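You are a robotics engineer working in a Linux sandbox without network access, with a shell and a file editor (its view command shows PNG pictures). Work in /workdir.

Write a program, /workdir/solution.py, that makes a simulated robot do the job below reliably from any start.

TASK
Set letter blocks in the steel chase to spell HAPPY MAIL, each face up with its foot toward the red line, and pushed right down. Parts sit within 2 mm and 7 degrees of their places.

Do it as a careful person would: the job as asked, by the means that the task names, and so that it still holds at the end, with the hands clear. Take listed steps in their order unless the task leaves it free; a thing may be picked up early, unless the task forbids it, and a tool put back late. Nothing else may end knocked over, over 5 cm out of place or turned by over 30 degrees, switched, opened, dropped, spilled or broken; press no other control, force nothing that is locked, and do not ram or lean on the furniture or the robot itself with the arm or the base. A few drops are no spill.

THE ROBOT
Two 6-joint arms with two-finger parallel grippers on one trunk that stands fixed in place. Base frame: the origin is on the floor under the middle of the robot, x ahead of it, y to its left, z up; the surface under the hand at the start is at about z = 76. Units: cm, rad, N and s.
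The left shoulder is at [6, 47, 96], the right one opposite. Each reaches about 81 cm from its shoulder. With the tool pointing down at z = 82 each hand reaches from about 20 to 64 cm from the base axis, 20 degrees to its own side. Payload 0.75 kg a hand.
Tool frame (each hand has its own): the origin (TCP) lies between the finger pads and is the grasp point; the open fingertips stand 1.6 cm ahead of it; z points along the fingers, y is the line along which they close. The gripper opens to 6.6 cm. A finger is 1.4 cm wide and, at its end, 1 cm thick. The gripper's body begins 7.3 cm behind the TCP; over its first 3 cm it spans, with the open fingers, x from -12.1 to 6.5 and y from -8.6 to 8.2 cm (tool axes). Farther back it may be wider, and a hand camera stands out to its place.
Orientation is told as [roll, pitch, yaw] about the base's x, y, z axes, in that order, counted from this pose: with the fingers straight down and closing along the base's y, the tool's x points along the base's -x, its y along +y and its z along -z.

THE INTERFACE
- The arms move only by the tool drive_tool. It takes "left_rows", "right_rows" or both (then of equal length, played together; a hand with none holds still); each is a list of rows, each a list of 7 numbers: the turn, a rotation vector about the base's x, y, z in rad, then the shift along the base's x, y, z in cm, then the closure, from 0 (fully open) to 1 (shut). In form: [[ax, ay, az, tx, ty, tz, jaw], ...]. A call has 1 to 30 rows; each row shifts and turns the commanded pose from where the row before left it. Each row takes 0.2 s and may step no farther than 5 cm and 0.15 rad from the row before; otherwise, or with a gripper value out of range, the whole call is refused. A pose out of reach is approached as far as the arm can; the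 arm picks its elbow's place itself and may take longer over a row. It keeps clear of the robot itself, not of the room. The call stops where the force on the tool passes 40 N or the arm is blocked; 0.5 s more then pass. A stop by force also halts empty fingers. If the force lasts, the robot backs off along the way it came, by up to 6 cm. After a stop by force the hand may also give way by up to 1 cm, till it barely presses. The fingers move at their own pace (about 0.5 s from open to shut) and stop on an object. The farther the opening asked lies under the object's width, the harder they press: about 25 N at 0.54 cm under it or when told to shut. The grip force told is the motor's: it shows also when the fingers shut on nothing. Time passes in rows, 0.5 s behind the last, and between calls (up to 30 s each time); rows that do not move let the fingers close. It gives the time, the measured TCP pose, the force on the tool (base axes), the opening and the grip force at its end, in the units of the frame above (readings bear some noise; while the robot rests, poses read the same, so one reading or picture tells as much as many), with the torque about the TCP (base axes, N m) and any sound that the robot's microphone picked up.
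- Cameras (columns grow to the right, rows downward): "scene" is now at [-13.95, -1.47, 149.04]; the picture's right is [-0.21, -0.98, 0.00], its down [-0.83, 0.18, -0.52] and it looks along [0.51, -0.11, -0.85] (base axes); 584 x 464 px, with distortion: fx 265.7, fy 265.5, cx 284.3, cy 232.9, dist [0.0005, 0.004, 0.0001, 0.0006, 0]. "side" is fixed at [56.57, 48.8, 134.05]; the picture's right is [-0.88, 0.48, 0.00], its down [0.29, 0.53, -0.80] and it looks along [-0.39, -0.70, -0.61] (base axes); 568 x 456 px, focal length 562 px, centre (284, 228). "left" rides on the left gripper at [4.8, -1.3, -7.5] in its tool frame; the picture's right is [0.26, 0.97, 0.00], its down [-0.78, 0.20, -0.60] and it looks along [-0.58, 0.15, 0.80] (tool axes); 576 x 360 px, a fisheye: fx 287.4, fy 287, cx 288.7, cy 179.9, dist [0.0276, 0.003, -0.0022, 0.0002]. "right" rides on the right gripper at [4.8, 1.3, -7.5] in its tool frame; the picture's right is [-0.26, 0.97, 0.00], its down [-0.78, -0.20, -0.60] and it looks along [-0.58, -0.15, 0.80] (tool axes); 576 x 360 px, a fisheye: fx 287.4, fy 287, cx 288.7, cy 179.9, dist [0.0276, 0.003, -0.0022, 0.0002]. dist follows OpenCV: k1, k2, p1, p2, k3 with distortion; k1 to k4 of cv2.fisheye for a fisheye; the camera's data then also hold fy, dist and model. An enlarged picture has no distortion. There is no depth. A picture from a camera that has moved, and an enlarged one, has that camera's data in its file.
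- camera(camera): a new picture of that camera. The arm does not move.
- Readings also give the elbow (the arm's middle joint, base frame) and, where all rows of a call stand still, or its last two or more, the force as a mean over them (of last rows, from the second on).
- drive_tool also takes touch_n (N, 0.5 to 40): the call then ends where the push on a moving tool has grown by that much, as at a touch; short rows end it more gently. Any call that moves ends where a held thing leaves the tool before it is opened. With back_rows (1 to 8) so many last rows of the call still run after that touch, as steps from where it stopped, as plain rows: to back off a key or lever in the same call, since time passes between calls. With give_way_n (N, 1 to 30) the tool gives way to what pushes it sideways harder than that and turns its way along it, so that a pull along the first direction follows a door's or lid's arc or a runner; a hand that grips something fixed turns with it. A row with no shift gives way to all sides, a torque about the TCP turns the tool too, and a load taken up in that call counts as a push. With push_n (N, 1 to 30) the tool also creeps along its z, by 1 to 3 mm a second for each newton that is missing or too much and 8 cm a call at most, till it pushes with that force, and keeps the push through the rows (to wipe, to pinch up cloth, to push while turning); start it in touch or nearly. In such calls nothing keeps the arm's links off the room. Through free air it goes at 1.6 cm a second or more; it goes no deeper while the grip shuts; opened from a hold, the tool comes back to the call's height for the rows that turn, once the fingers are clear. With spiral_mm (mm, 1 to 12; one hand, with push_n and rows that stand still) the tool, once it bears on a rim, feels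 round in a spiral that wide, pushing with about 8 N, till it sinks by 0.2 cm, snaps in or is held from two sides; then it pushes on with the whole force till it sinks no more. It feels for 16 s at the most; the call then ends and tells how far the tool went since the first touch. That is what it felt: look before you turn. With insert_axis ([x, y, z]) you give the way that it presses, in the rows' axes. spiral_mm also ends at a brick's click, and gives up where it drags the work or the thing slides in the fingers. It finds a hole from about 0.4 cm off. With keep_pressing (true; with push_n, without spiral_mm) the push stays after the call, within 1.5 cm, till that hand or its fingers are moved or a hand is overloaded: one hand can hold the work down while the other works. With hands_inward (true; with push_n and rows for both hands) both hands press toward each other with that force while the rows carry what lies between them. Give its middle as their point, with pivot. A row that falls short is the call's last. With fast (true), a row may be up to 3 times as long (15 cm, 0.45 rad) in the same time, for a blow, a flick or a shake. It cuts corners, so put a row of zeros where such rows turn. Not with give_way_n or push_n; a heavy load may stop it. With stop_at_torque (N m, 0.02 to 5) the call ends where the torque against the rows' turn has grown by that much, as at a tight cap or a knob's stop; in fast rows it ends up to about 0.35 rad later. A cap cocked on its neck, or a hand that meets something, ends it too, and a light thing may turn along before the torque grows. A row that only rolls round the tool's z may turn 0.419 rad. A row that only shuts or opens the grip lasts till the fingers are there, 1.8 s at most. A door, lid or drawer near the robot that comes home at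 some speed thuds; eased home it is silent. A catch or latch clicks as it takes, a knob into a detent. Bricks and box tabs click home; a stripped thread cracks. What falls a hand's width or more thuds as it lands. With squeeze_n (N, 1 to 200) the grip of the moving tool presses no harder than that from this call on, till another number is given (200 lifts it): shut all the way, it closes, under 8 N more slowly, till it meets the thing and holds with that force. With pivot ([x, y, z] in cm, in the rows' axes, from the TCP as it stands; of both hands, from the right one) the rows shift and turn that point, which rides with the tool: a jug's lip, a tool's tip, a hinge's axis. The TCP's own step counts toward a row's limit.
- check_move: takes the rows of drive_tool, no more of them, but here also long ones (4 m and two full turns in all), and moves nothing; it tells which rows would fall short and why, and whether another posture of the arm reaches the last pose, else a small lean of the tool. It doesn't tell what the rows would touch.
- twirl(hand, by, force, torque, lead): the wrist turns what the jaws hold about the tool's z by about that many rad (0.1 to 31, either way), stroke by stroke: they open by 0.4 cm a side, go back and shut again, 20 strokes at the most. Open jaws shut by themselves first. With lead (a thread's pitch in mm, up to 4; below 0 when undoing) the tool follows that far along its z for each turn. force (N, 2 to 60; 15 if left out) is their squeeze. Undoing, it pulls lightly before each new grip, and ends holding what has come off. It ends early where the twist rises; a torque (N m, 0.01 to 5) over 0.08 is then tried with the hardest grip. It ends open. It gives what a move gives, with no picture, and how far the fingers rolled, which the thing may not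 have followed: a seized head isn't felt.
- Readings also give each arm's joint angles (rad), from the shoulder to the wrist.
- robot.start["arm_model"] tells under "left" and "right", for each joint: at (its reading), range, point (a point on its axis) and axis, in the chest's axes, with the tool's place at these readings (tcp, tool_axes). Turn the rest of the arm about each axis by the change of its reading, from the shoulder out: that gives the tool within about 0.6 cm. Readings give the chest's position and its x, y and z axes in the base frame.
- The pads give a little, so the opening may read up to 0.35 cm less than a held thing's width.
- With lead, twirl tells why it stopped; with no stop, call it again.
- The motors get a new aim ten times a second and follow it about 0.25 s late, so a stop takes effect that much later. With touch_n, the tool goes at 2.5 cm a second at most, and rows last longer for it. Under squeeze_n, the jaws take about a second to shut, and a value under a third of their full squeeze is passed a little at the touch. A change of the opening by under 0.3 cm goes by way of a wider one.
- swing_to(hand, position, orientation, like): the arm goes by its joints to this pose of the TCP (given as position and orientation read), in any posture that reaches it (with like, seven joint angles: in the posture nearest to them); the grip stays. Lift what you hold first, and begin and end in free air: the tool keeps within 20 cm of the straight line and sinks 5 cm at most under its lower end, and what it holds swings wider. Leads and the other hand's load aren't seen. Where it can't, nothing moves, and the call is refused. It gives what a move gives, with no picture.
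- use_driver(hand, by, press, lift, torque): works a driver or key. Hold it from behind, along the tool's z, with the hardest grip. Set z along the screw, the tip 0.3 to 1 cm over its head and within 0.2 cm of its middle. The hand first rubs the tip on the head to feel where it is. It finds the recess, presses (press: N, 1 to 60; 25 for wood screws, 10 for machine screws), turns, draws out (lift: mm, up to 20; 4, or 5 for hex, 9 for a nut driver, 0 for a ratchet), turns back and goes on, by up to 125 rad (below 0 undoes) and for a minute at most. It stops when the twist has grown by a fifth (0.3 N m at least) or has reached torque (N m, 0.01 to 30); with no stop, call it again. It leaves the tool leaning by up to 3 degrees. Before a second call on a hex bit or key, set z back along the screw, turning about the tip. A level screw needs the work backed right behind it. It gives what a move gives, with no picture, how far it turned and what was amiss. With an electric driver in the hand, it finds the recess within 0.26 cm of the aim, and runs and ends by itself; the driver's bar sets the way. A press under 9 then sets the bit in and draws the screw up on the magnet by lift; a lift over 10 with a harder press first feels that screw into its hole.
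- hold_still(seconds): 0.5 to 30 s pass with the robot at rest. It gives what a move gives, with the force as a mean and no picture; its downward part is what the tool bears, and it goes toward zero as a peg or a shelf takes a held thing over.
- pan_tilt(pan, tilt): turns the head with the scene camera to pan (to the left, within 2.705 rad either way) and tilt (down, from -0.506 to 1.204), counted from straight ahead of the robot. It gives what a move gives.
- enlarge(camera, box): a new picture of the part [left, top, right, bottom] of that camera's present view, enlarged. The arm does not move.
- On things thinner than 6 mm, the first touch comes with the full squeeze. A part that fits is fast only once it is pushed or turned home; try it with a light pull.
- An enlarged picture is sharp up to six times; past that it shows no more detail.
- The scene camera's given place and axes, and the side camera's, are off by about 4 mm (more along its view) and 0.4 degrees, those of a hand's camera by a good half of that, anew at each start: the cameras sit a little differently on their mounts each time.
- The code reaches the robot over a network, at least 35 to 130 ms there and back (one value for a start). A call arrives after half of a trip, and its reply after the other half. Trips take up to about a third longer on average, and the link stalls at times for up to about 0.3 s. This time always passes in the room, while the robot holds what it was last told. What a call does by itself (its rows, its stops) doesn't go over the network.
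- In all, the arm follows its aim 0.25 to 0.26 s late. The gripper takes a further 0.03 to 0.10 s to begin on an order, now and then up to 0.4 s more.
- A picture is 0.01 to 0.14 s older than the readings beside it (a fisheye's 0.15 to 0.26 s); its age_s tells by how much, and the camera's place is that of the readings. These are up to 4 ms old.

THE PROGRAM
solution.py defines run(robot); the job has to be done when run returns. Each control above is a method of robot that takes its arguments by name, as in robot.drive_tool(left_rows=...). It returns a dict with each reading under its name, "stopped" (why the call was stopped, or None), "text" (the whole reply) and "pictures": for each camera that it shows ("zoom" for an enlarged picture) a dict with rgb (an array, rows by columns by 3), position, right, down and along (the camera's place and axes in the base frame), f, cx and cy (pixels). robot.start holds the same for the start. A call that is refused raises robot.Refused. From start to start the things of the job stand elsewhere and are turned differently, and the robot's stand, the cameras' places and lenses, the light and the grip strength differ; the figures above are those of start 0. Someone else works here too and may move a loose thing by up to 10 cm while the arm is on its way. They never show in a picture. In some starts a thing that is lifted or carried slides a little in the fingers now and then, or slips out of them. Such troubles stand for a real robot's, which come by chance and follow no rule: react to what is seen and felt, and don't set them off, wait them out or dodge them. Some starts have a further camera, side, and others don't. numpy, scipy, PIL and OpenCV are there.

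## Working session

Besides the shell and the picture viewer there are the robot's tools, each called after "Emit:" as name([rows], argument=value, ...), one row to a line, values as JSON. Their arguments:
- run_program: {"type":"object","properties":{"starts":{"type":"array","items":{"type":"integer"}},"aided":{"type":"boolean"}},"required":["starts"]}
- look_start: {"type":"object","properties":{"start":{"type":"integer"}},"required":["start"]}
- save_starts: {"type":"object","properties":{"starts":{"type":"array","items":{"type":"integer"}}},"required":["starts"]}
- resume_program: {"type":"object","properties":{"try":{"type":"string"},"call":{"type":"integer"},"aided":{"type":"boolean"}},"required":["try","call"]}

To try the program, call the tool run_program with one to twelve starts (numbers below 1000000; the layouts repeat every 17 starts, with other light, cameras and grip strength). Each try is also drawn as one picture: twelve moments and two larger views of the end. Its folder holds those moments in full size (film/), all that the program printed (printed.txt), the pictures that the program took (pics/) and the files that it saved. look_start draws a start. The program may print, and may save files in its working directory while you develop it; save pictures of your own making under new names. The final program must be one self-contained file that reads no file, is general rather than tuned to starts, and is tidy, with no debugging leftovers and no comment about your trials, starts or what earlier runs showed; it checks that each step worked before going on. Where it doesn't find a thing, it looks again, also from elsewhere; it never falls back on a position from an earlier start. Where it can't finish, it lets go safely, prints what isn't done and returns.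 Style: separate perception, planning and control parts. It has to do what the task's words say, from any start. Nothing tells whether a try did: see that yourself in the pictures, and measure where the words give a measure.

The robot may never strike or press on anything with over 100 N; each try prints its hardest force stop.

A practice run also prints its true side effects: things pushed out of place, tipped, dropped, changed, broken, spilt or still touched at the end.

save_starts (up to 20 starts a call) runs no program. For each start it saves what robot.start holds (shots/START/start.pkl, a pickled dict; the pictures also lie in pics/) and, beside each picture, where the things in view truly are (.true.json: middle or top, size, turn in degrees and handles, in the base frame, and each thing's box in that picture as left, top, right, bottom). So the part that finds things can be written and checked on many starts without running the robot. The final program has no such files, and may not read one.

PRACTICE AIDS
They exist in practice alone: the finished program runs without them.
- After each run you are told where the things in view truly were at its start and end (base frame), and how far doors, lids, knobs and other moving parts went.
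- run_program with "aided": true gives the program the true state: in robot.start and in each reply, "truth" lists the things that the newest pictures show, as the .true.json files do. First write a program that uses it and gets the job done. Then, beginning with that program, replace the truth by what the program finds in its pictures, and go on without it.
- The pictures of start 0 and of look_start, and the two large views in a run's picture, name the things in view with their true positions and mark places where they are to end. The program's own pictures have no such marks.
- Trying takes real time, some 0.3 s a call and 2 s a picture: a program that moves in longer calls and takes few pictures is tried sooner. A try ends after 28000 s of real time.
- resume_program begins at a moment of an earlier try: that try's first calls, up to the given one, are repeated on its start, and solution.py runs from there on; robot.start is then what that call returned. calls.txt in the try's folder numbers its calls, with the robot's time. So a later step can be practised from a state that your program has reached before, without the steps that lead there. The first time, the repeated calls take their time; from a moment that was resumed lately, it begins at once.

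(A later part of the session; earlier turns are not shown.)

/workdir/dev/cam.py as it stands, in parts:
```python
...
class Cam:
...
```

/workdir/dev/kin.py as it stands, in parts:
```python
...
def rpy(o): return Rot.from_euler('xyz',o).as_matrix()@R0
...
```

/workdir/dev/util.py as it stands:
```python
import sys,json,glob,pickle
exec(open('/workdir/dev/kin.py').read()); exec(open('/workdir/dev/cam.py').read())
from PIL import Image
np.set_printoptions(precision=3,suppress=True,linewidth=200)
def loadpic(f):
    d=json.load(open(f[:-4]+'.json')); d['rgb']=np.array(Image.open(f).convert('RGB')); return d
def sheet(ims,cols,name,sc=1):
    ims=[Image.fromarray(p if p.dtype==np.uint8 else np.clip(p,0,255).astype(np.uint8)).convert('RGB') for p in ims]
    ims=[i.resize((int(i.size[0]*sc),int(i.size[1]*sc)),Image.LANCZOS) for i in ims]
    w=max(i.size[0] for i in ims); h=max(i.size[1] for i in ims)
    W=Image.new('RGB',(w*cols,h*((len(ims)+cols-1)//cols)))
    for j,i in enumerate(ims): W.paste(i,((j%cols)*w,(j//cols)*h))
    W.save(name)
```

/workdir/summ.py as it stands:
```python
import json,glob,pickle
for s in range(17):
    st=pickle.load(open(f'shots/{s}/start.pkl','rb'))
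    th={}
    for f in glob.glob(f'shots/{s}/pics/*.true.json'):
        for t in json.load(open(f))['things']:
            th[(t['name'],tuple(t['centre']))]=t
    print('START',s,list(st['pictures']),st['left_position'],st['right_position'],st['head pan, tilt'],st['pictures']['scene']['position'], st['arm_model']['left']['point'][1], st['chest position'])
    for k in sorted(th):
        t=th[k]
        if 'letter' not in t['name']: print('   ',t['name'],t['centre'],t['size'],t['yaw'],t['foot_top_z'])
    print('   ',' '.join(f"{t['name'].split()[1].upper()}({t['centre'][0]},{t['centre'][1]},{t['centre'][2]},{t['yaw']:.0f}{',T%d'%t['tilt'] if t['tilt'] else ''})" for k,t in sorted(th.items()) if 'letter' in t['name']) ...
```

```bash
cd /workdir; cat dev/fit0.py; cat dev/gl0.py | head -120; python3 summ.py | head -80
```

```text
exec(open('/workdir/dev/util.py').read())
from scipy.ndimage import map_coordinates, gaussian_filter
PU=(np.array([0,1,2,3,4,6,7,8,9])-4.5)*2.45; PV=0.6
def seg(a,b,step,m=0.0):
    a=np.array(a,float);b=np.array(b,float);L=np.linalg.norm(b-a);t=(b-a)/L
    n=max(1,int((L-2*m)/step)); s=m+(np.arange(n)+.5)/n*(L-2*m)
    return a+s[:,None]*t,np.tile(t,(n,1))
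def rect(cx,cy,hx,hy,z,step,m=0.1):
    c=[(cx-hx,cy-hy,z),(cx+hx,cy-hy,z),(cx+hx,cy+hy,z),(cx-hx,cy+hy,z)]
    o=[seg(c[i],c[(i+1)%4],step,m) for i in range(4)]
    return np.vstack([x[0] for x in o]),np.vstack([x[1] for x in o])
def samp(im,uv): return map_coordinates(im,[uv[...,1],uv[...,0]],order=1,mode='nearest')
def chan(c):
    a=c.rgb.astype(float)+8; g=np.log(a.mean(-1)); return g,np.log(a[...,0]/a[...,1])
def coarse(c,R,t,n=20000,sr=0.05,stt=0.5):
    # R,t object in camera
    g,red=chan(c); g=gaussian_filter(g,1.5); red=gaussian_filter(red,1.5)
    U,V=np.meshgrid(np.arange(-13.4,13.5,0.245),np.arange(-0.9,2.7,0.5)); U=U.ravel();V=V.ravel()
    y=1.0-((np.abs(U[:,None]-PU).min(1)<1.08)&(np.abs(V-PV)<1.08))
    P=np.c_[U,V,0*U]; L=np.c_[np.arange(-12.3,12.4,0.5),np.full(50,-1.2),np.zeros(50)]
    rng=np.random.default_rng(0)
    def vis(P):
        u=c.pc(P@R.T+t); ok=(u[:,0]>0)&(u[:,0]<g.shape[1])&(u[:,1]>0)&(u[:,1]<g.shape[0])&((P@R.T+t)[:,2]>0)
        return ok
    k=vis(P); P=P[k];y=y[k]; L=L[vis(L)]
    best=np.zeros(6)
    for it,(n,sc) in enumerate(((6000,1),(2000,.4),(2000,.15),(1000,.06))):
        d=best+rng.normal(0,1,(n,6))*sc*np.array([sr]*3+[stt]*3); d[0]=best
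        Rs=Rot.from_rotvec(d[:,:3]).as_matrix()
        pr=lambda P:c.pc(np.einsum('nij,pj->npi',Rs,P@R.T+t)+d[:,None,3:])
        v=samp(g,pr(P)); v-=v.mean(1,keepdims=True); yy=y-y.mean()
        s=(v@yy)/np.linalg.norm(v,axis=1)/np.linalg.norm(yy)
        rr=samp(red,pr(L))-np.maximum(samp(red,pr(L+[0,.35,0])),samp(red,pr(L-[0,.35,0])))
        s=s+np.clip(rr,0,0.3).mean(1)/0.3
        best=d[np.argmax(s)]
    return rv(best[:3])@R, rv(best[:3])@t+best[3:], s.max()
def model():
    o=[rect(0,-1.2,12.42,0.075,0,0.4,0.02)+(1,)]
    o.append(rect(0,0,13.75,2.9,0,0.4)+(0,))
    for u in PU: o.append(rect(u,PV,1.125,1.125,0,0.3,.2)+(0,))
    return np.vstack([x[0] for x in o]),np.vstack([x[1] for x in o]),np.concatenate([[x[2]]*len(x[0]) for x in o])
def refine(c,R,t,M,rads=(4,3,2,1.5,1.5,1.5)):
    P,T,ch=M; ims=[gaussian_filter(x,0.6) for x in chan(c)]
    dark=cv2.dilate((cv2.morphologyEx((c.rgb.mean(-1)<55).astype(np.uint8),cv2.MORPH_OPEN,np.ones((1,1)))),np.ones((1,1)))
    for rad in rads:
        X=P@R.T+t; u=c.pc(X); tt=c.pc(X+0.01*T@R.T)-u; tt/=np.linalg.norm(tt,axis=1)[:,None]; n=np.c_[-tt[:,1],tt[:,0]]
        H,W=ims[0].shape; ok=(u[:,0]>5)&(u[:,0]<W-5)&(u[:,1]>5)&(u[:,1]<H-5)&(X[:,2]>0)
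        s=np.arange(-rad-.5,rad+.51,0.25)
        G=u[:,None,None]+s[None,:,None,None]*n[:,None,None]+np.array([-2,-1,0,1,2])[None,None,:,None]*tt[:,None,None]
        pf=np.where(ch[:,None]==1,samp(ims[1],G).mean(-1),samp(ims[0],G).mean(-1))
        gr=pf[:,4:]-pf[:,:-4]; gr=np.where(ch[:,None]==1,np.maximum(-gr,0),np.abs(gr)); ss=s[2:-2]
        k=gr.argmax(1); mag=gr.max(1); ok&=(k>0)&(k<len(ss)-1)&(mag>0.03); off=ss[k]
        J=np.zeros((len(P),6))
        for j in range(6):
            e=np.zeros(3); e[j%3]=1e-4
            J[:,j]=((c.pc(X+(np.cross(e,X) if j<3 else e))-u)*n).sum(1)/1e-4
        d=np.zeros(6)
        for _ in range(5):
            r=off-J@d; w=ok/(1+(r/(rad*.3))**2)
            d=np.linalg.solve((J*w[:,None]).T@J+1e-3*np.eye(6),(J*w[:,None]).T@off)
        R=rv(d[:3])@R; t=rv(d[:3])@t+d[3:]
    return R,t,ok.sum(),np.median(np.abs(r[ok]))
def rectify(c,R,t,us,vs,s,z=0):
    U,V=np.meshgrid(np.arange(us[0],us[1],1/s),np.arange(vs[1],vs[0],-1/s))
    uv=c.pc(np.stack([U,V,z+0*U],-1)@R.T+t).astype(np.float32)
    return cv2.remap(c.rgb,uv[...,0],uv[...,1],cv2.INTER_CUBIC)
if __name__=='__main__':
    log,st=pickle.load(open('runs/005_start14/log.pkl','rb'))
    Rw=rv([0,0,-np.pi/2]); tw=np.array([29.2,-9,77.4]); M=model(); out=[];res=[]
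    ch=[l for l in log if l[0].startswith('chase')]
    for l in ch:
        c=Cam(l[3])
        if l[0]=='chase':
            R,t=c.R.T@Rw,c.R.T@(tw-c.p); R,t,s=coarse(c,R,t)
        R,t,n,e=refine(c,R,t,M)
        Rc=Rw@R.T; pc=tw-Rc@t; E=Rc@c.R.T
        tcp=np.array(l[2]['right_position'])
        print(l[0],tcp,'%.2f'%s,n,'%.2f'%e,'rot',np.degrees(logr(E)),'cam',pc-c.p,'tcp',pc+E@(tcp-c.p)-tcp)
        res.append((c,R,t))
        if l[0]=='chasez': out.append(rectify(c,R,t,(-14.5,14.5),(-3.3,3.3),30))
    pickle.dump([(R,t) for c,R,t in res],open('dev/chase14.pkl','wb'))
    sheet(out,2,'pics/a.png')
__name__='x'
exec(open('dev/fit0.py').read())
from scipy.optimize import minimize
log,st=pickle.load(open('runs/005_start14/log.pkl','rb'))
th={(t['name'],tuple(t['centre'])):t for t in st['truth']}
order=[t for side in('right','left') for (n,c),t in sorted(th.items(),key=lambda kv:kv[0][1][1]) if 'letter' in n and (c[1]>-1)!=(side=='right')]
lz=[l for l in log if l[0].startswith('lz')]
out=[];res=[]
for l,tr in zip(lz,order):
    c=Cam(l[3]); E=rv(np.radians([0.2,-2,2] if l[1]=='right' else [0,0,0]))
    Rc=E@c.R; Rw=rv([0,0,np.radians(tr['yaw'])])
    a=c.rgb.astype(float); g=gaussian_filter(np.log(a[...,0]+5),1.0)
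    m=((a[...,0]-a[...,2]<18)&(a.mean(-1)<75)).astype(np.uint8); m=cv2.morphologyEx(m,cv2.MORPH_OPEN,np.ones((7,7)))
    n,lab,stt,cen=cv2.connectedComponentsWithStats(m)
    ok=[i for i in range(1,n) if stt[i,0]>0 and stt[i,0]+stt[i,2]<575 and stt[i,1]>0 and 3000<stt[i,4]<40000]
    i=max(ok,key=lambda i:stt[i,4]); ys,xs=np.nonzero(lab==i)
    R=Rc.T@Rw; d=c.ray(np.c_[xs,ys])@R; xy=d[:,:2]/-d[:,2:]
    h=1.6/(xy[:,1].max()-xy[:,1].min()); mid=(xy.max(0)+xy.min(0))/2*h
    t0=R@np.r_[mid,-h]
    P,T=rect(0,0,1,1,-0.2,0.05,0.2); N=np.c_[T[:,1],-T[:,0],0*T[:,0]]
    def sc(x,w):
        Rr=R@rv([0,0,x[3]]); t=t0+R@np.r_[x[:2],0]+t0/h*x[2]
        return -np.clip(samp(g,c.pc((P-w*N)@Rr.T+t))-samp(g,c.pc((P+w*N)@Rr.T+t)),-0.05,0.3).mean()
    rng=np.random.default_rng(0); best=None
    X=rng.normal(0,1,(3000,4))*[.06,.06,.4,.04]; X=X[np.argsort([sc(x,0.03) for x in X])[:5]]
    x=min((minimize(sc,x,args=(0.015,),method='Nelder-Mead',options=dict(initial_simplex=x+np.r_[np.zeros((1,4)),np.diag([.01,.01,.05,.01])])) for x in X),key=lambda r:r.fun).x
    Rr=R@rv([0,0,x[3]]); t=t0+R@np.r_[x[:2],0]+t0/h*x[2]
    print(tr['name'],x,'cam',-Rr.T@t)
    im=rectify(c,Rr,t,(-1.2,1.2),(-1.2,1.2),150).copy(); out.append(im); res.append((tr['name'].split()[1].upper(),l[3],Rr,t))
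    for k in (30,180,330): im[k,::6]=255,255,0; im[::6,k]=255,255,0
pickle.dump(res,open('dev/top14.pkl','wb'))
sheet(out,5,'pics/a.png')
p=loadpic('runs/003_start0/pics/016_zoom.png')['rgb']
sheet([p[200:420,220:440],lz[3][3]['rgb'][40:260,0:220],lz[7][3]['rgb'][100:320,0:220]],3,'pics/b.png',2.6)
START 0 ['scene', 'right', 'left', 'side'] [33.68, 10.85, 102.41] [38.0, -17.39, 99.29] [-0.215, 1.019] [-13.95  -1.47 149.04] [6.0, 47.0, 0.0] [-0.01, -0.0, 96.01]
    steel chase [29.2, -9.0, 76.7] [27.5, 5.8, 1.4] -90.0 [76.0, 77.4]
    type tray [41.3, -6.1, 76.5] [41.0, 13.5, 1.1] -88.0 [76.0, 77.1]
    A(39.0,-17.0,77.6,175) A(44.5,11.0,77.6,-151) E(38.8,-11.4,77.6,-76) H(44.0,-6.0,77.6,-94) I(43.7,4.9,77.6,-88) L(38.1,9.9,77.6,-81) M(32.6,-35.7,77.2,-93) O(38.3,4.6,77.6,-93) P(38.5,-0.6,77.6,-1) P(43.9,-15.4,77.6,-89) R(44.2,-11.5,77.6,-99) S(43.9,-0.7,77.6,-99) T(44.5,-22.1,77.6,-79) Y(36.6,-6.6,77.6,-162) {(2.0, 2.0, 2.3)}
START 1 ['scene', 'right', 'left', 'side'] [31.8, 15.61, 106.22] [27.4, -9.55, 105.53] [-0.286, 0.848] [-13.11  -2.23 150.32] [6.0, 47.0, 0.0] [0.01, 0.01, 96.0]
    steel chase [34.2, -4.0, 76.7] [27.5, 5.8, 1.4] -90.0 [76.0, 77.4]
    type tray [46.6, -4.0, 76.5] [41.0, 13.5, 1.1] -90.0 [76.0, 77.1]
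    A(43.9,-14.9,77.6,174) A(51.5,14.7,77.6,-72) E(43.9,-9.2,77.6,-78) H(49.3,-4.0,77.6,-95) I(49.3,6.8,77.6,-90) L(43.9,12.1,77.6,-83) M(30.9,-21.4,77.2,-29) O(43.9,6.8,77.6,-95) P(43.9,1.6,77.6,-3) P(49.3,-14.9,77.6,99) R(49.3,-9.6,77.6,-100) S(49.3,1.3,77.6,-101) T(49.3,-20.1,77.6,-81) Y(43.9,-4.0,77.6,-101) {(2.0, 2.0, 2.3)}
START 2 ['scene', 'right', 'left', 'side'] [35.51, 22.09, 107.64] [32.29, -14.53, 102.84] [-0.314, 0.709] [-12.57  -2.64 151.46] [6.0, 47.0, 0.0] [-0.01, 0.01, 96.01]
    steel chase [34.2, -4.0, 76.7] [27.5, 5.8, 1.4] -90.0 [76.0, 77.4]
    type tray [46.6, -4.0, 76.5] [41.0, 13.5, 1.1] -90.0 [76.0, 77.1]
    A(43.9,-14.9,77.6,174) A(48.1,13.7,77.6,38) E(43.9,-9.2,77.6,-78) H(49.3,-4.0,77.6,-95) I(51.2,7.0,77.6,-113) L(41.8,14.7,77.6,-9) M(32.0,-23.7,77.2,-22) O(43.9,6.8,77.6,-95) P(43.3,0.2,77.6,12) P(49.3,-14.9,77.6,99) R(49.3,-9.6,77.6,-100) S(49.3,1.3,77.6,-101) T(49.3,-20.1,77.6,-81) Y(43.9,-4.0,77.6,-101) {(2.0, 2.0, 2.3)}
START 3 ['scene', 'right', 'left', 'side'] [36.79, 19.8, 101.72] [33.39, -11.82, 103.84] [-0.307, 0.801] [-12.93  -2.46 150.68] [6.0, 47.0, 0.0] [0.01, 0.0, 96.01]
    steel chase [34.2, -4.0, 76.7] [27.5, 5.8, 1.4] -90.0 [76.0, 77.4]
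    type tray [46.6, -4.0, 76.5] [41.0, 13.5, 1.1] -90.0 [76.0, 77.1]
    A(42.9,-17.9,77.6,132) A(49.3,12.0,77.6,-82) E(43.9,-9.2,77.6,-78) H(49.3,-4.0,77.6,-95) I(48.3,7.9,77.6,-136) L(43.9,12.1,77.6,-83) M(31.5,-23.1,77.2,-128) O(43.9,6.8,77.6,-95) P(43.9,1.6,77.6,-3) P(48.4,-15.0,77.6,-37) R(49.3,-9.6,77.6,-100) S(49.3,1.3,77.6,-101) T(49.3,-20.1,77.6,-81) Y(43.9,-4.0,77.6,-101) {(2.0, 2.0, 2.3)}
START 4 ['scene', 'right', 'left', 'side'] [32.69, 13.56, 104.06] [26.36, -12.06, 108.16] [-0.389, 0.969] [-14.01  -2.74 149.41] [6.0, 47.0, 0.0] [0.0, 0.01, 95.99]
    gift tag [55.0, 8.0, 76.0] [7.0, 3.8, 0.0] 12.0 [76.0, 76.0]
    steel chase [29.2, -9.0, 76.7] [27.5, 5.8, 1.4] -90.0 [76.0, 77.4]
    type tray [41.6, -9.0, 76.5] [41.0, 13.5, 1.1] -90.0 [76.0, 77.1]
    A(38.9,-19.9,77.6,174) A(42.6,8.8,77.6,145) E(38.9,-14.2,77.6,-78) H(42.8,-9.5,77.6,45) I(43.7,0.6,77.6,-24) L(37.2,9.6,77.6,-13) M(30.8,-36.9,77.2,-158) O(38.9,1.8,77.6,-95) P(38.9,-3.4,77.6,-3) P(44.3,-19.9,77.6,99) R(44.3,-14.6,77.6,-100) S(44.3,-3.7,77.6,-101) Y(38.9,-9.0,77.6,-101) {(2.0, 2.0, 2.3)}
START 5 ['scene', 'right', 'left', 'side'] [30.36, 18.29, 107.97] [35.25, -3.47, 102.09] [-0.218, 0.808] [-12.78  -1.75 150.64] [6.0, 47.0, 0.0] [0.0, 0.02, 96.01]
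    steel chase [34.2, 1.0, 76.7] [27.5, 5.8, 1.4] -90.0 [76.0, 77.4]
    type tray [46.2, 4.0, 76.5] [41.0, 13.5, 1.1] -89.0 [76.0, 77.1]
    A(43.7,-6.9,77.6,175) A(47.5,22.5,77.6,-117) E(43.6,-1.2,77.6,-77) H(48.1,3.6,77.6,-10) I(48.6,14.9,77.6,-89) L(43.1,20.0,77.6,-81) M(42.4,-13.7,77.6,54) O(43.2,14.8,77.6,-94) P(43.4,9.5,77.6,-2) P(49.1,-6.8,77.6,100) R(49.0,-1.5,77.6,-99) S(48.8,9.4,77.6,-99) T(49.2,-12.0,77.6,-79) Y(43.5,4.0,77.6,-100) {(2.0, 2.0, 2.3)}
START 6 ['scene', 'right', 'left', 'side'] [27.68, 8.71, 108.53] [37.59, -18.4, 100.94] [-0.246, 0.949] [-13.58  -1.79 149.53] [6.0, 47.0, 0.0] [-0.01, 0.01, 95.99]
    card scrap [54.5, -23.5, 76.0] [2.7, 6.6, 0.0] -76.0 [76.0, 76.0]
    steel chase [29.2, -9.0, 76.7] [27.5, 5.8, 1.4] -90.0 [76.0, 77.4]
    type tray [41.8, -8.9, 76.5] [41.0, 13.5, 1.1] -90.0 [76.0, 77.1]
    A(39.1,-19.8,77.6,174) A(46.8,5.2,77.6,170) E(39.1,-14.1,77.6,-78) H(43.5,-10.7,77.6,31) I(47.1,1.5,77.6,-180) L(39.1,9.6,77.6,-131) M(33.7,-31.8,77.2,98) P(39.0,-1.9,77.6,-3) P(44.5,-19.8,77.6,99) R(44.5,-14.5,77.6,-100) S(44.5,-3.6,77.6,-100) T(44.5,-25.0,77.6,-80) Y(39.1,-8.9,77.6,-101) {(2.0, 2.0, 2.3)}
START 7 ['scene', 'right', 'left', 'side'] [31.95, 15.28, 101.78] [34.21, -8.9, 97.13] [0.054, 1.04] [-13.94   0.37 148.89] [6.0, 47.0, 0.0] [-0.0, 0.01, 96.02]
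    steel chase [34.2, -4.0, 76.7] [27.5, 5.8, 1.4] -90.0 [76.0, 77.4]
    type tray [46.6, -4.0, 76.5] [41.0, 13.5, 1.1] -90.0 [76.0, 77.1]
    A(43.9,-14.9,77.6,174) A(51.3,14.3,77.6,-62) E(43.9,-9.2,77.6,-78) H(49.3,-4.0,77.6,-95) I(49.3,6.8,77.6,-90) L(43.3,13.5,77.6,39) M(33.7,-21.9,77.2,-68) O(43.9,6.8,77.6,-95) P(42.1,0.1,77.6,-148) P(49.3,-14.9,77.6,99) R(49.3,-9.6,77.6,-100) S(49.3,1.3,77.6,-101) T(49.3,-20.1,77.6,-81) Y(45.4,-4.9,77.6,91) {(2.0, 2.0, 2.3)}
START 8 ['scene', 'right', 'left', 'side'] [32.69, 26.1, 105.65] [34.56, -7.41, 103.0] [0.206, 1.056] [-14.18   1.37 148.79] [6.0, 47.0, 0.0] [0.0, 0.02, 95.99]
    steel chase [29.2, 1.0, 76.7] [27.5, 5.8, 1.4] -90.0 [76.0, 77.4]
    type tray [41.6, 1.0, 76.5] [41.0, 13.5, 1.1] -90.0 [76.0, 77.1]
    A(38.9,-9.9,77.6,174) A(45.5,15.0,77.6,-106) E(38.9,-4.2,77.6,-78) H(44.3,1.0,77.6,-95) I(44.4,10.2,77.6,-27) L(37.6,18.5,77.6,-126) M(29.5,-27.8,77.2,106) O(38.9,11.8,77.6,-95) P(37.0,6.6,77.6,82) P(44.3,-9.9,77.6,99) R(44.3,-4.6,77.6,-100) S(44.3,6.3,77.6,-101) T(44.3,-15.1,77.6,-81) Y(37.9,2.0,77.6,78) {(2.0, 2.0, 2.3)}
START 9 ['scene', 'right', 'left', 'side'] [36.88, 19.78, 102.17] [28.28, -6.66, 105.95] [0.089, 0.991] [-13.65   0.64 149.23] [6.0, 47.0, 0.0] [-0.01, -0.01, 96.01]
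    gift tag [60.0, 13.0, 76.0] [7.0, 3.8, 0.0] 12.0 [76.0, 76.0]
    steel chase [34.2, -4.0, 76.7] [27.5, 5.8, 1.4] -90.0 [76.0, 77.4]
    type tray [46.0, -3.7, 76.5] [41.0, 13.5, 1.1] -90.0 [76.0, 77.1]
    A(42.0,-15.2,77.6,59) A(49.4,14.3,77.6,137) E(43.3,-8.9,77.6,-78) H(48.7,-3.7,77.6,-96) I(47.2,7.9,77.6,-157) L(45.2,14.8,77.6,-156) M(42.1,-21.2,77.6,45) O(43.3,7.1,77.6,-95) P(43.3,1.9,77.6,-3) P(48.7,-14.6,77.6,99) R(48.7,-9.3,77.6,-101) S(48.7,1.6,77.6,-101) Y(43.3,-3.7,77.6,-101) {(2.0, 2.0, 2.3)}
START 10 ['scene', 'right', 'left', 'side'] [36.86, 19.87, 102.07] [34.11, -9.39, 101.71] [0.11, 1.094] [-14.32   0.7  148.55] [6.0, 47.0, 0.0] [-0.01, -0.0, 95.98]
    steel chase [34.2, -4.0, 76.7] [27.5, 5.8, 1.4] -90.0 [76.0, 77.4]
    type tray [46.6, -4.0, 76.5] [41.0, 13.5, 1.1] -90.0 [76.0, 77.1]
    A(41.7,-16.0,77.6,-21) A(47.5,10.3,77.6,-18) E(43.9,-9.2,77.6,-78) H(49.3,-4.0,77.6,-95) I(49.3,6.8,77.6,-90) L(42.4,12.6,77.6,155) M(36.5,-22.0,77.2,96) O(43.9,6.8,77.6,-95) P(43.9,1.6,77.6,-3) P(49.3,-14.9,77.6,99) R(49.3,-9.6,77.6,-100) S(49.3,1.3,77.6,-101) T(49.3,-20.1,77.6,-81) Y(44.3,-2.3,77.6,74) {(2.0, 2.0, 2.3)}
START 11 ['scene', 'right', 'left', 'side'] [36.17, 20.92, 100.99] [34.08, -9.37, 97.18] [-0.058, 0.843] [-12.78  -0.45 150.35] [6.0, 47.0, 0.0] [0.0, 0.0, 96.0]
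    steel chase [29.2, 1.0, 76.7] [27.5, 5.8, 1.4] -90.0 [76.0, 77.4]
    type tray [41.3, 0.5, 76.5] [41.0, 13.5, 1.1] -90.0 [76.0, 77.1]
    A(38.5,-10.3,77.6,173) A(44.1,16.6,77.6,-82) E(38.6,-4.7,77.6,-78) H(44.0,0.5,77.6,-96) I(45.0,11.7,77.6,84) L(37.1,15.9,77.6,122) M(31.1,-22.5,77.2,127) O(38.7,11.4,77.6,-96) P(38.7,6.1,77.6,-3) P(43.9,-10.3,77.6,98) R(44.0,-5.0,77.6,-101) S(44.0,5.9,77.6,-101) T(43.9,-15.6,77.6,-81) Y(39.8,1.7,77.6,-73) {(2.0, 2.0, 2.3)}
START 12 ['scene', 'right', 'left', 'side'] [37.97, 24.2, 102.41] [32.97, -13.0, 104.53] [-0.199, 0.857] [-13.    -1.55 150.24] [6.0, 47.0, 0.0] [0.0, -0.0, 95.99]
    steel chase [34.2, -4.0, 76.7] [27.5, 5.8, 1.4] -90.0 [76.0, 77.4]
    type tray [46.4, -3.0, 76.5] [41.0, 13.5, 1.1] -89.0 [76.0, 77.1]
    A(44.6,-12.1,77.6,-17) A(49.0,13.1,77.6,-81) E(43.8,-8.2,77.6,-77) H(49.1,-3.0,77.6,-95) I(49.0,7.9,77.6,-90) L(41.2,13.0,77.6,-100) M(40.6,-30.3,77.2,-90) O(43.6,7.8,77.6,-95) P(43.7,2.6,77.6,-2) P(49.2,-13.8,77.6,99) R(49.2,-8.5,77.6,-100) S(49.1,2.4,77.6,-100) T(49.3,-19.0,77.6,-80) Y(43.7,-3.0,77.6,-100) {(2.0, 2.0, 2.3)}
START 13 ['scene', 'right', 'left', 'side'] [37.45, 18.59, 99.6] [30.97, -17.26, 105.35] [0.164, 0.988] [-13.69   1.17 149.26] [6.0, 47.0, 0.0] [-0.01, -0.02, 96.0]
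    gift tag [55.0, 8.0, 76.0] [7.0, 3.8, 0.0] 12.0 [76.0, 76.0]
    steel chase [29.2, -9.0, 76.7] [27.5, 5.8, 1.4] -90.0 [76.0, 77.4]
    A(38.4,-18.3,77.6,175) A(43.3,8.7,77.6,-81) E(38.3,-12.7,77.6,-77) H(43.6,-7.4,77.6,-94) I(43.4,3.5,77.6,-89) L(36.1,9.4,77.6,149) M(30.6,-30.1,77.2,-88) O(38.0,3.3,77.6,-94) P(38.3,-0.5,77.6,-6) P(43.8,-18.2,77.6,100) R(43.7,-12.9,77.6,-99) S(43.5,-2.0,77.6,-99) T(43.9,-23.5,77.6,-79) Y(38.2,-7.4,77.6,-100) {(2.0, 2.0, 2.3)}
START 14 ['scene', 'right', 'left', 'side'] [31.94, 15.27, 101.88] [37.63, -18.21, 100.43] [-0.098, 1.033] [-13.92  -0.66 148.94] [6.0, 47.0, 0.0] [0.01, -0.0, 95.99]
    steel chase [29.2, -9.0, 76.7] [27.5, 5.8, 1.4] -90.0 [76.0, 77.4]
    type tray [41.6, -9.0, 76.5] [41.0, 13.5, 1.1] -90.0 [76.0, 77.1]
    A(38.9,-19.9,77.6,174) A(44.3,7.0,77.6,-82) E(38.9,-14.2,77.6,-78) H(43.8,-7.5,77.6,-150) I(44.3,1.8,77.6,-90) L(38.6,9.4,77.6,102) M(27.8,-27.8,77.2,-143) O(38.9,1.8,77.6,-95) P(38.9,-3.4,77.6,-3) P(42.9,-18.2,77.6,-169) R(44.3,-14.6,77.6,-100) S(44.3,-3.7,77.6,-101) T(44.3,-25.1,77.6,-81) Y(38.9,-9.0,77.6,-101) {(2.0, 2.0, 2.3)}
START 15 ['scene', 'right', 'left', 'side'] [33.1, 12.61, 104.51] [31.66, -16.01, 104.84] [-0.459, 1.101] [-15.    -2.81 148.5 ] [6.0, 47.0, 0.0] [-0.0, -0.0, 95.99]
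    steel chase [29.2, -9.0, 76.7] [27.5, 5.8, 1.4] -90.0 [76.0, 77.4]
    type tray [41.6, -9.0, 76.5] [41.0, 13.5, 1.1] -90.0 [76.0, 77.1]
    A(38.9,-19.9,77.6,174) A(46.6,7.7,77.6,-111) E(38.9,-14.2,77.6,-78) H(42.9,-10.8,77.6,78) I(45.2,2.2,77.6,19) L(37.3,8.8,77.6,33) M(30.4,-28.8,77.2,-102) O(38.9,1.8,77.6,-95) P(36.6,-2.2,77.6,-85) P(44.3,-19.9,77.6,99) R(44.3,-14.6,77.6,-100) S(44.3,-3.7,77.6,-101) T(44.3,-25.1,77.6,-81) Y(38.9,-9.0,77.6,-101) {(2.0, 2.0, 2.3)}
START 16 ['scene', 'right', 'left', 'side'] [33.94, 10.04, 99.21] [40.19, -23.04, 100.69] [0.0, 0.792] [-1.2510e+01  1.0000e-02  1.5076e+02] [6.0, 47.0, 0.0] [-0.01, -0.01, 96.01]
    card scrap [54.5, -23.5, 76.0] [2.7, 6.6, 0.0] -76.0 [76.0, 76.0]
    type tray [41.6, -9.0, 76.5] [41.0, 13.5, 1.1] -90.0 [76.0, 77.1]
    A(36.7,-17.7,77.6,-92) A(46.5,8.1,77.6,-58) E(38.9,-14.2,77.6,-78) H(46.6,-8.1,77.6,-88) I(44.3,1.8,77.6,-90) L(36.9,6.2,77.6,-111) M(26.1,-33.9,77.2,77) O(38.9,1.8,77.6,-95) P(38.9,-3.4,77.6,-3) P(42.0,-21.3,77.6,133) R(44.3,-14.6,77.6,-100) S(44.3,-3.7,77.6,-101) T(44.3,-25.1,77.6,-81) Y(37.1,-8.6,77.6,-159) {(2.0, 2.0, 2.3)}
```

View /workdir/start0/pics/000_scene.png

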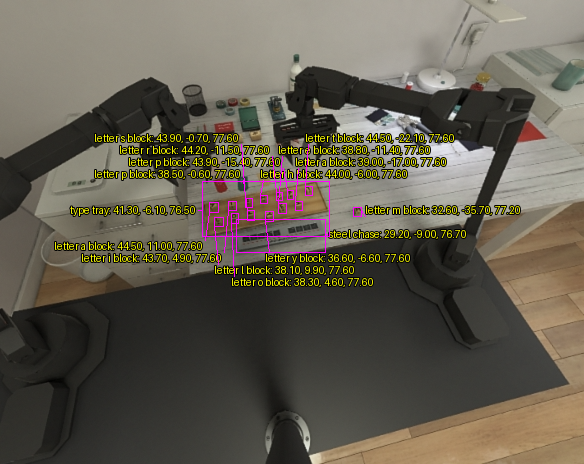

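```bash
cd /workdir; cat > dev/t1.py <<'E'
exec(open('/workdir/dev/util.py').read())
log,st=pickle.load(open('runs/005_start14/log.pkl','rb'))
print([l[0] for l in log])
ch=[l for l in log if l[0]=='chase']; chz=[l for l in log if l[0]=='chasez']
lf=[l for l in log if l[0].startswith('lf')]
sheet([ch[0][3]['rgb'],ch[4][3]['rgb'],lf[0][3]['rgb'],lf[3][3]['rgb']],2,'pics/a.png',1.3)
print(ch[0][2]['right_position'],ch[0][2]['right_orientation'],ch[4][2]['right_position'],ch[4][2]['right_orientation'],lf[0][2]['right_position'],lf[0][2]['right_orientation'])
print({k:v for k,v in ch[0][3].items() if k!='rgb'})
print({k:v for k,v in chz[0][3].items() if k!='rgb'})
print(st['arm_model']['right'])
E
python3 dev/t1.py; ls runs/003_start0/pics | head -50
```

```text
['chase', 'chasez', 'chase', 'chasez', 'chase', 'chasez', 'chase', 'chasez', 'chase', 'chasez', 'chase', 'chasez', 'chase', 'chasez', 'chase', 'chasez', 'chase', 'chasez', 'chase', 'chasez', 'lf letter m block', 'lz letter m block', 'lf letter t block', 'lz letter t block', 'lf letter a block', 'lz letter a block', 'lf letter p block', 'lz letter p block', 'lf letter r block', 'lz letter r block', 'lf letter e block', 'lz letter e block', 'lf letter y block', 'lz letter y block', 'lf letter h block', 'lz letter h block', 'lf letter s block', 'lz letter s block', 'lf letter p block', 'lz letter p block', 'lf letter i block', 'lz letter i block', 'lf letter o block', 'lz letter o block', 'lf letter a block', 'lz letter a block', 'lf letter l block', 'lz letter l block', 'jaw', 'jaw', 'jaw', 'jaw', 'jaw', 'jaw', 'jaw', 'jaw', 'jaw', 'jaw', 'jaw', 'jaw']
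[30.15, -9.18, 88.53] [0.0, -0.002, 0.0] [29.77, -2.23, 83.14] [0.016, 0.005, 1.571] [26.11, -26.9, 82.43] [0.009, 0.391, -2.88]
{'position': array([25.36, -7.99, 96.01]), 'right': array([0.255, 0.967, 0.001]), 'down': array([ 0.774, -0.204,  0.599]), 'along': array([ 0.58 , -0.152, -0.801]), 'f': 287.4, 'cx': 288.7, 'cy': 179.9, 'fy': 287.0, 'dist': array([ 0.028,  0.003, -0.002,  0.   ]), 'model': 'fisheye', 'age_s': 0.255}
{'position': array([25.36, -7.99, 96.01]), 'right': array([0.255, 0.967, 0.001]), 'down': array([ 0.774, -0.204,  0.599]), 'along': array([ 0.58 , -0.152, -0.801]), 'f': 567.5, 'cx': 284.3, 'cy': 483.3, 'age_s': 0.238}
{'at': [0.7381, 0.24958, 0.0, 1.42838, 0.00087, 1.4755, 0.7367], 'range': [[-3.05433, 3.05433], [-1.81514, 1.22173], [0.0, 0.0], [0.03491, 3.10669], [-3.05433, 3.05433], [-1.8326, 2.19911], [-3.05433, 3.05433]], 'point': [[6.0, -47.0, -4.81], [6.0, -47.0, 0.0], [6.0, -47.0, 0.0], [15.75, -38.13, 27.6], [30.46, -24.75, 25.46], [37.82, -18.06, 24.39], [37.72, -18.14, 13.92]], 'axis': [[0.0, 0.0, 1.0], [-0.6729, 0.7398, 0.0], [0.0, 0.0, 0.0], [-0.6729, 0.7398, 0.0], [0.7355, 0.669, -0.1069], [-0.6728, 0.7398, 0.0009], [-0.0093, -0.0072, -0.9999]], 'slides': [False, False, False, False, False, False, False], 'tcp': [37.64, -18.21, 4.42], 'tool_axes': [[-1.0, -0.0005, 0.0085], [-0.0006, 1.0, -0.0072], [-0.0085, -0.0072, -0.9999]]}
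000_left.json
000_left.png
000_right.json
000_right.png
000_scene.json
000_scene.png
000_side.json
000_side.png
001_zoom.json
001_zoom.png
002_zoom.json
002_zoom.png
005_right.json
005_right.png
008_right.json
008_right.png
009_zoom.json
009_zoom.png
011_right.json
011_right.png
012_zoom.json
012_zoom.png
015_right.json
015_right.png
016_zoom.json
016_zoom.png
```

View /workdir/pics/a.png

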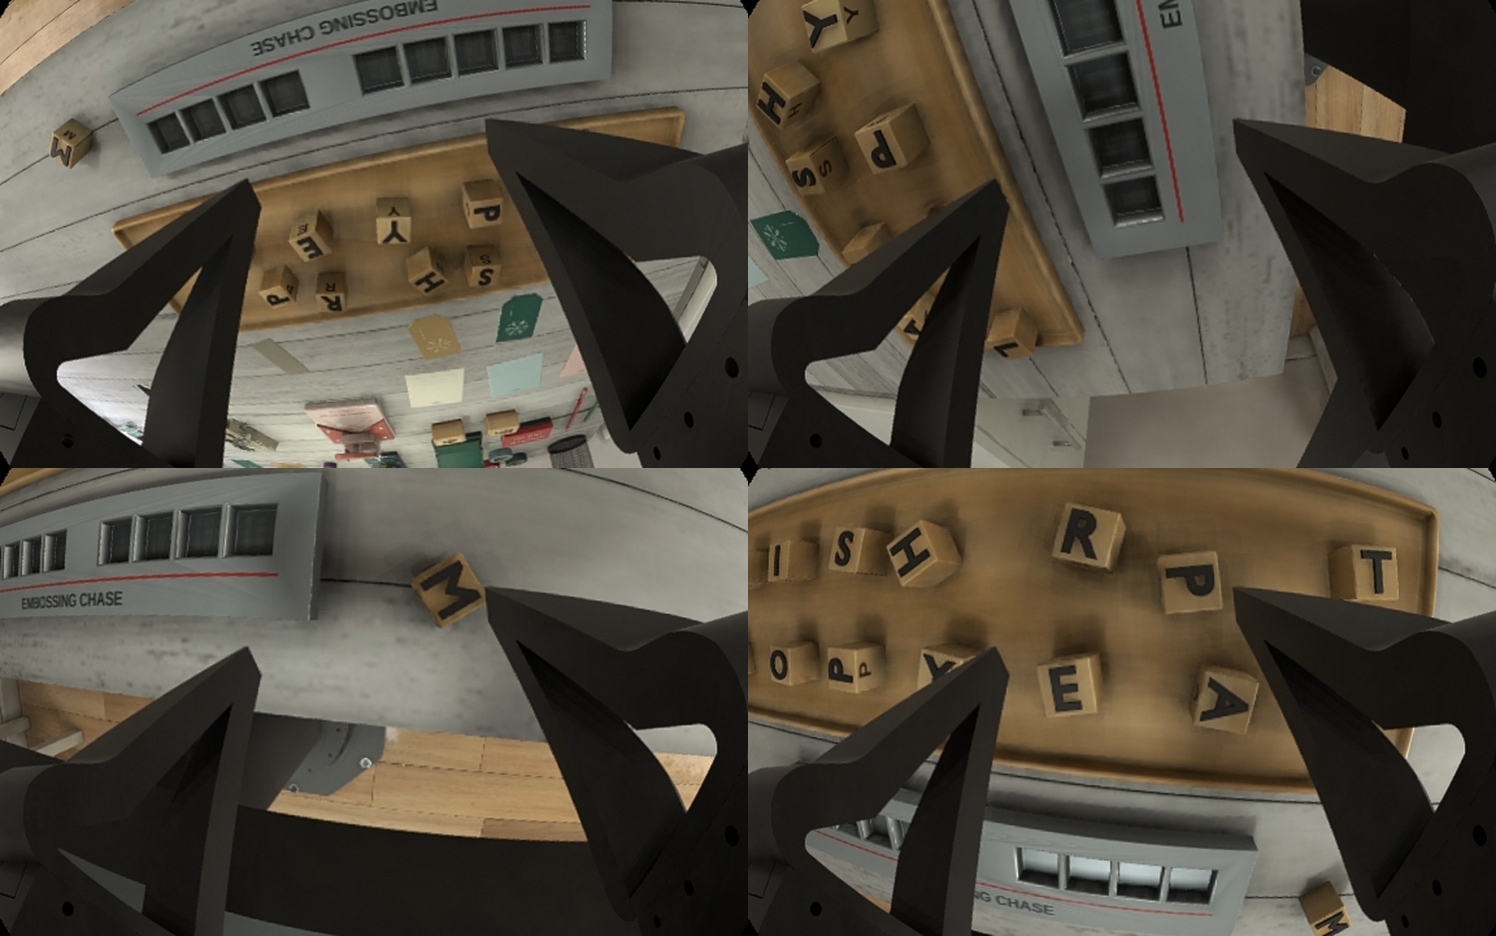

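```bash
cd /workdir; cat > dev/t1.py <<'E'
exec(open('/workdir/dev/util.py').read())
log,st=pickle.load(open('runs/005_start14/log.pkl','rb'))
J=[l for l in log if l[0]=='jaw']
for l in J: print(l[1],l[2][l[1]+'_opening'],l[2][l[1]+'_position'],l[2][l[1]+'_orientation'])
ims=[]
for l in [j for j in J if j[1]=='right']:
    a=(255*(l[3]['rgb']/255.)**0.55).astype(np.uint8)
    ims.append(a)
sheet([ims[0],ims[2],ims[3],ims[5]],2,'pics/a.png',1.5)
E
python3 dev/t1.py
```

```text
right 6.62 [32.15, -24.87, 100.81] [0.007, -0.004, 0.005]
right 5.02 [32.15, -24.85, 100.66] [0.003, -0.003, 0.004]
right 3.3 [32.12, -24.88, 100.61] [0.0, 0.0, 0.004]
right 2.02 [32.15, -24.87, 100.58] [0.002, -0.002, 0.004]
right 0.99 [32.14, -24.88, 100.55] [0.002, -0.002, 0.004]
right 0.0 [32.14, -24.89, 100.53] [0.0, -0.002, 0.004]
left 6.62 [32.25, 31.74, 108.01] [0.007, 0.016, -0.007]
left 5.0 [32.25, 31.76, 108.01] [0.009, 0.014, 0.0]
left 3.3 [32.16, 31.83, 108.06] [0.011, 0.017, 0.0]
left 2.01 [32.19, 31.85, 108.06] [0.005, 0.018, 0.0]
left 1.03 [32.2, 31.87, 108.07] [0.007, 0.015, 0.0]
left 0.0 [32.19, 31.86, 108.08] [0.007, 0.015, 0.0]
```

View /workdir/pics/a.png

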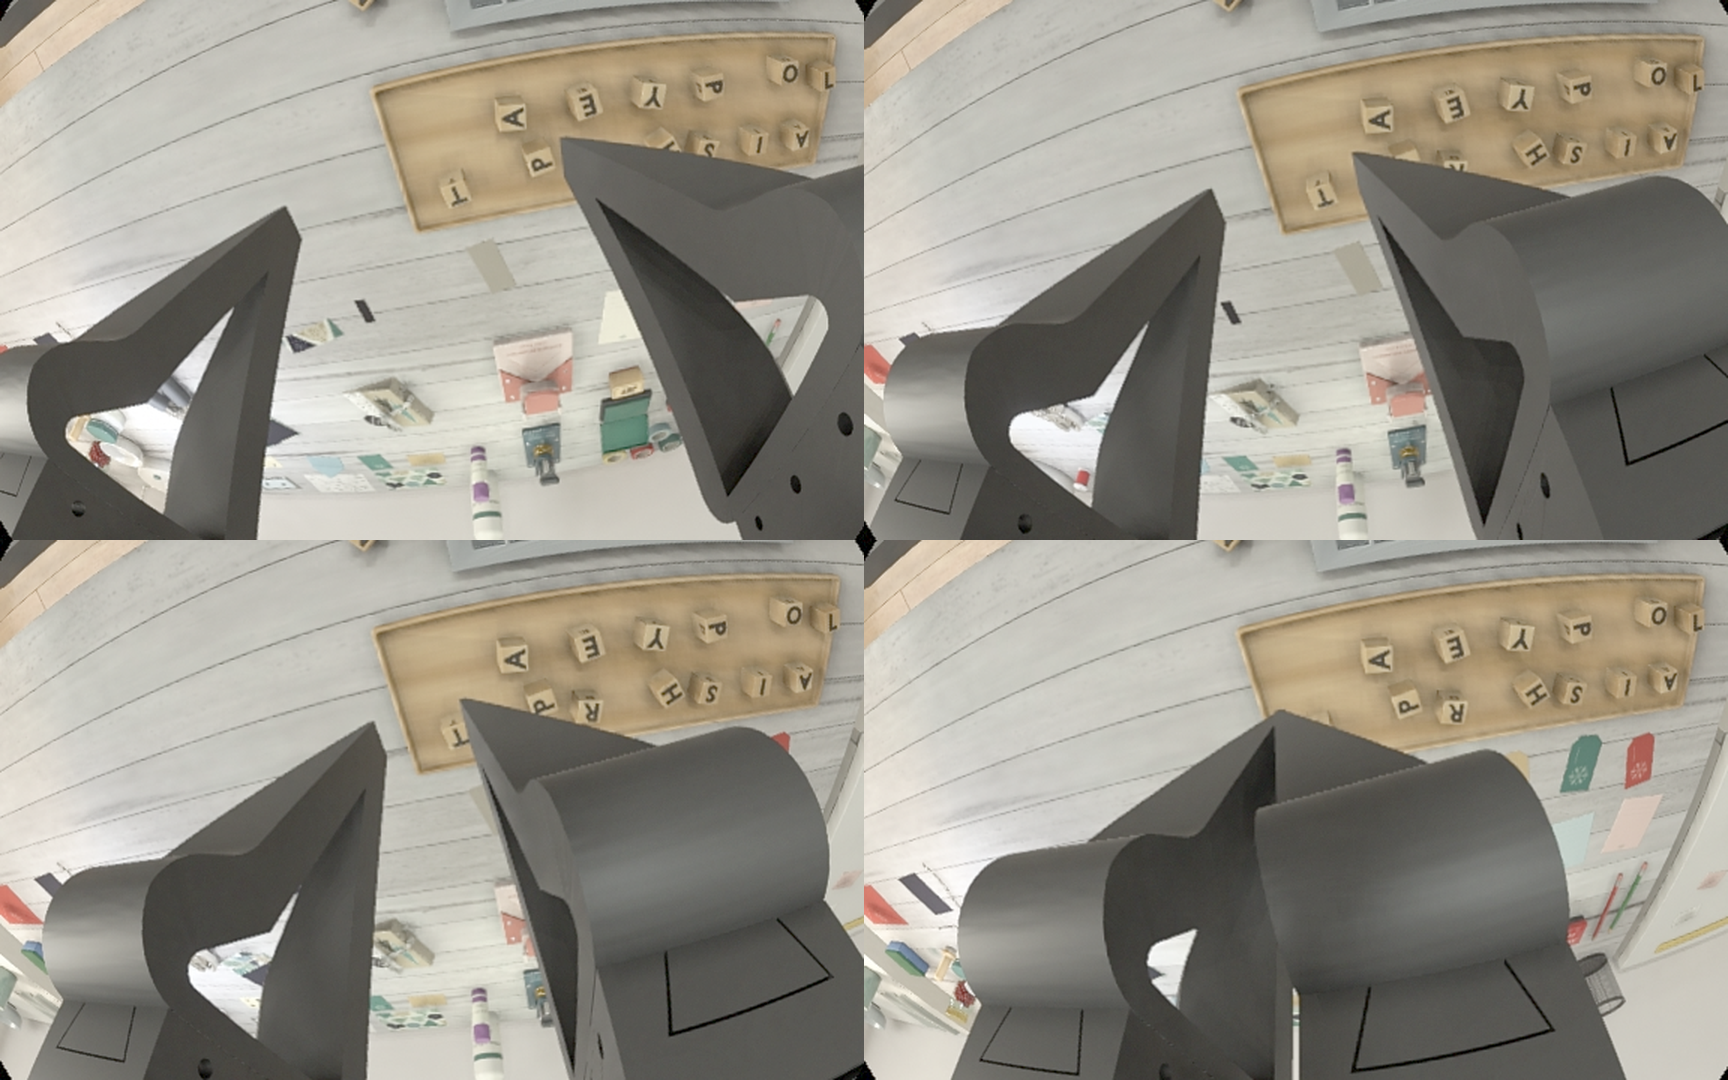

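```bash
cd /workdir; cat > dev/t1.py <<'E'
exec(open('/workdir/dev/util.py').read())
log,st=pickle.load(open('runs/005_start14/log.pkl','rb'))
J=[l for l in log if l[0]=='jaw' and l[1]=='right']
def toolcam(l):
    c=Cam(l[3]); R=rpy(l[2][l[1]+'_orientation']); p=np.array(l[2][l[1]+'_position'])
    c.p=R.T@(c.p-p); c.R=R.T@c.R; return c
for l in log[:8]+J: print(toolcam(l).p, toolcam(l).R.T.ravel())
offs={0:(0,0),2:(864,0),3:(0,540),5:(864,540)}
def ray(i,px):
    c=toolcam(J[i]); return c.p,c.R@c.ray((np.array(px)-offs[i]+.5)/1.5-.5)
def onface(i,px,s):
    p,d=ray(i,px); y=s*J[i][2]['right_opening']/2; return p+d*(y-p[1])/d[1]
for i,px,s in [(0,(287,206),-1),(0,(301,239),-1),(2,(1212,189),-1),(2,(1225,224),-1),(3,(374,721),-1),(3,(387,757),-1),(0,(561,137),1),(0,(565,178),1),(0,(255,539),-1),(0,(275,380),-1),(0,(705,510),1),(0,(640,350),1),(0,(133,338),-1),(0,(200,272),-1),(0,(716,209),1),(0,(640,172),1),(0,(28,400),-1),(0,(60,347),-1),(0,(790,189),1)]:
    print(i,px,onface(i,px,s))
def tri(obs,s):
    A=np.zeros((3,3));b=np.zeros(3)
    for i,px in obs:
        p,d=ray(i,px); p=p-[0,s*J[i][2]['right_opening']/2,0]; M=np.eye(3)-np.outer(d,d); A+=M;b+=M@p
    return np.linalg.solve(A,b)
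print('LA',tri([(0,(287,206)),(2,(1212,189)),(3,(374,721)),(5,(1277,711))],-1))
print('LB',tri([(0,(301,239)),(2,(1225,224)),(3,(387,757))],-1))
print('RA',tri([(0,(561,137)),(2,(1353,152)),(3,(460,698)),(5,(1282,710))],1))
print('Lk',tri([(0,(133,338)),(2,(1072,322)),(3,(246,850)),(5,(1197,835))],-1))
print('Rk',tri([(0,(716,209)),(2,(1442,238)),(3,(522,792))],1))
print('Rk2',tri([(2,(1665,177)),(3,(745,727)),(5,(1492,750))],1))
ims=[]
for i in (0,3):
  a=(255*(J[i][3]['rgb']/255.)**0.55).astype(np.uint8)
  for x,y in ({0:[(195,150),(380,110)],3:[(250,135),(315,120)]}[i]):
    ims.append(a[y-40:y+40,x-40:x+40])
sheet(ims,4,'pics/a.png',5)
E
python3 dev/t1.py
```

```text
[ 4.775  1.19  -7.49 ] [-0.255  0.967 -0.    -0.775 -0.204 -0.597 -0.578 -0.152  0.802]
[ 4.775  1.19  -7.49 ] [-0.255  0.967 -0.    -0.775 -0.204 -0.597 -0.578 -0.152  0.802]
[ 4.755  1.184 -7.496] [-0.255  0.967  0.    -0.776 -0.204 -0.597 -0.577 -0.152  0.803]
[ 4.755  1.183 -7.506] [-0.255  0.967  0.    -0.776 -0.204 -0.597 -0.577 -0.152  0.803]
[ 4.775  1.173 -7.461] [-0.255  0.967 -0.    -0.775 -0.205 -0.597 -0.578 -0.152  0.802]
[ 4.775  1.173 -7.461] [-0.255  0.967 -0.001 -0.775 -0.205 -0.597 -0.578 -0.152  0.802]
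[ 4.765  1.208 -7.483] [-0.255  0.967  0.    -0.776 -0.205 -0.597 -0.577 -0.152  0.802]
[ 4.765  1.208 -7.483] [-0.255  0.967  0.    -0.776 -0.205 -0.597 -0.577 -0.152  0.802]
[ 4.754  1.196 -7.471] [-0.255  0.967 -0.    -0.776 -0.205 -0.597 -0.577 -0.152  0.802]
[ 4.773  1.192 -7.491] [-0.255  0.967 -0.001 -0.775 -0.205 -0.598 -0.578 -0.152  0.802]
[ 4.765  1.199 -7.49 ] [-0.255  0.967 -0.001 -0.775 -0.205 -0.597 -0.578 -0.152  0.802]
[ 4.76   1.224 -7.487] [-0.255  0.967  0.    -0.776 -0.205 -0.597 -0.577 -0.153  0.802]
[ 4.75   1.224 -7.497] [-0.256  0.967  0.001 -0.776 -0.205 -0.597 -0.577 -0.153  0.802]
[ 4.75   1.219 -7.5  ] [-0.256  0.967 -0.001 -0.776 -0.206 -0.596 -0.577 -0.152  0.803]
0 (287, 206) [ 1.193 -3.31   1.244]
0 (301, 239) [ 0.295 -3.31   1.145]
2 (1212, 189) [ 1.286 -1.65   0.983]
2 (1225, 224) [ 0.402 -1.65   0.907]
3 (374, 721) [ 1.315 -1.01   0.975]
3 (387, 757) [ 0.395 -1.01   0.956]
0 (561, 137) [0.857 3.31  2.183]
0 (565, 178) [-0.316  3.31   2.312]
0 (255, 539) [-1.14  -3.31  -5.479]
0 (275, 380) [-0.535 -3.31  -2.55 ]
0 (705, 510) [-1.086  3.31  -5.84 ]
0 (640, 350) [-1.134  3.31  -2.84 ]
0 (133, 338) [ 2.433 -3.31  -4.333]
0 (200, 272) [ 2.102 -3.31  -2.525]
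0 (716, 209) [ 2.557  3.31  -4.395]
0 (640, 172) [ 2.066  3.31  -2.528]
0 (28, 400) [ 3.115 -3.31  -5.91 ]
0 (60, 347) [ 3.15  -3.31  -5.202]
0 (790, 189) [ 3.256  3.31  -5.323]
LA [ 1.012 -0.224  1.689]
LB [ 0.171 -0.13   1.375]
RA [ 1.069 -0.125  1.632]
Lk [ 2.156 -0.668 -3.936]
Rk [ 2.061  0.461 -3.72 ]
Rk2 [ 3.038  2.248 -4.879]
```

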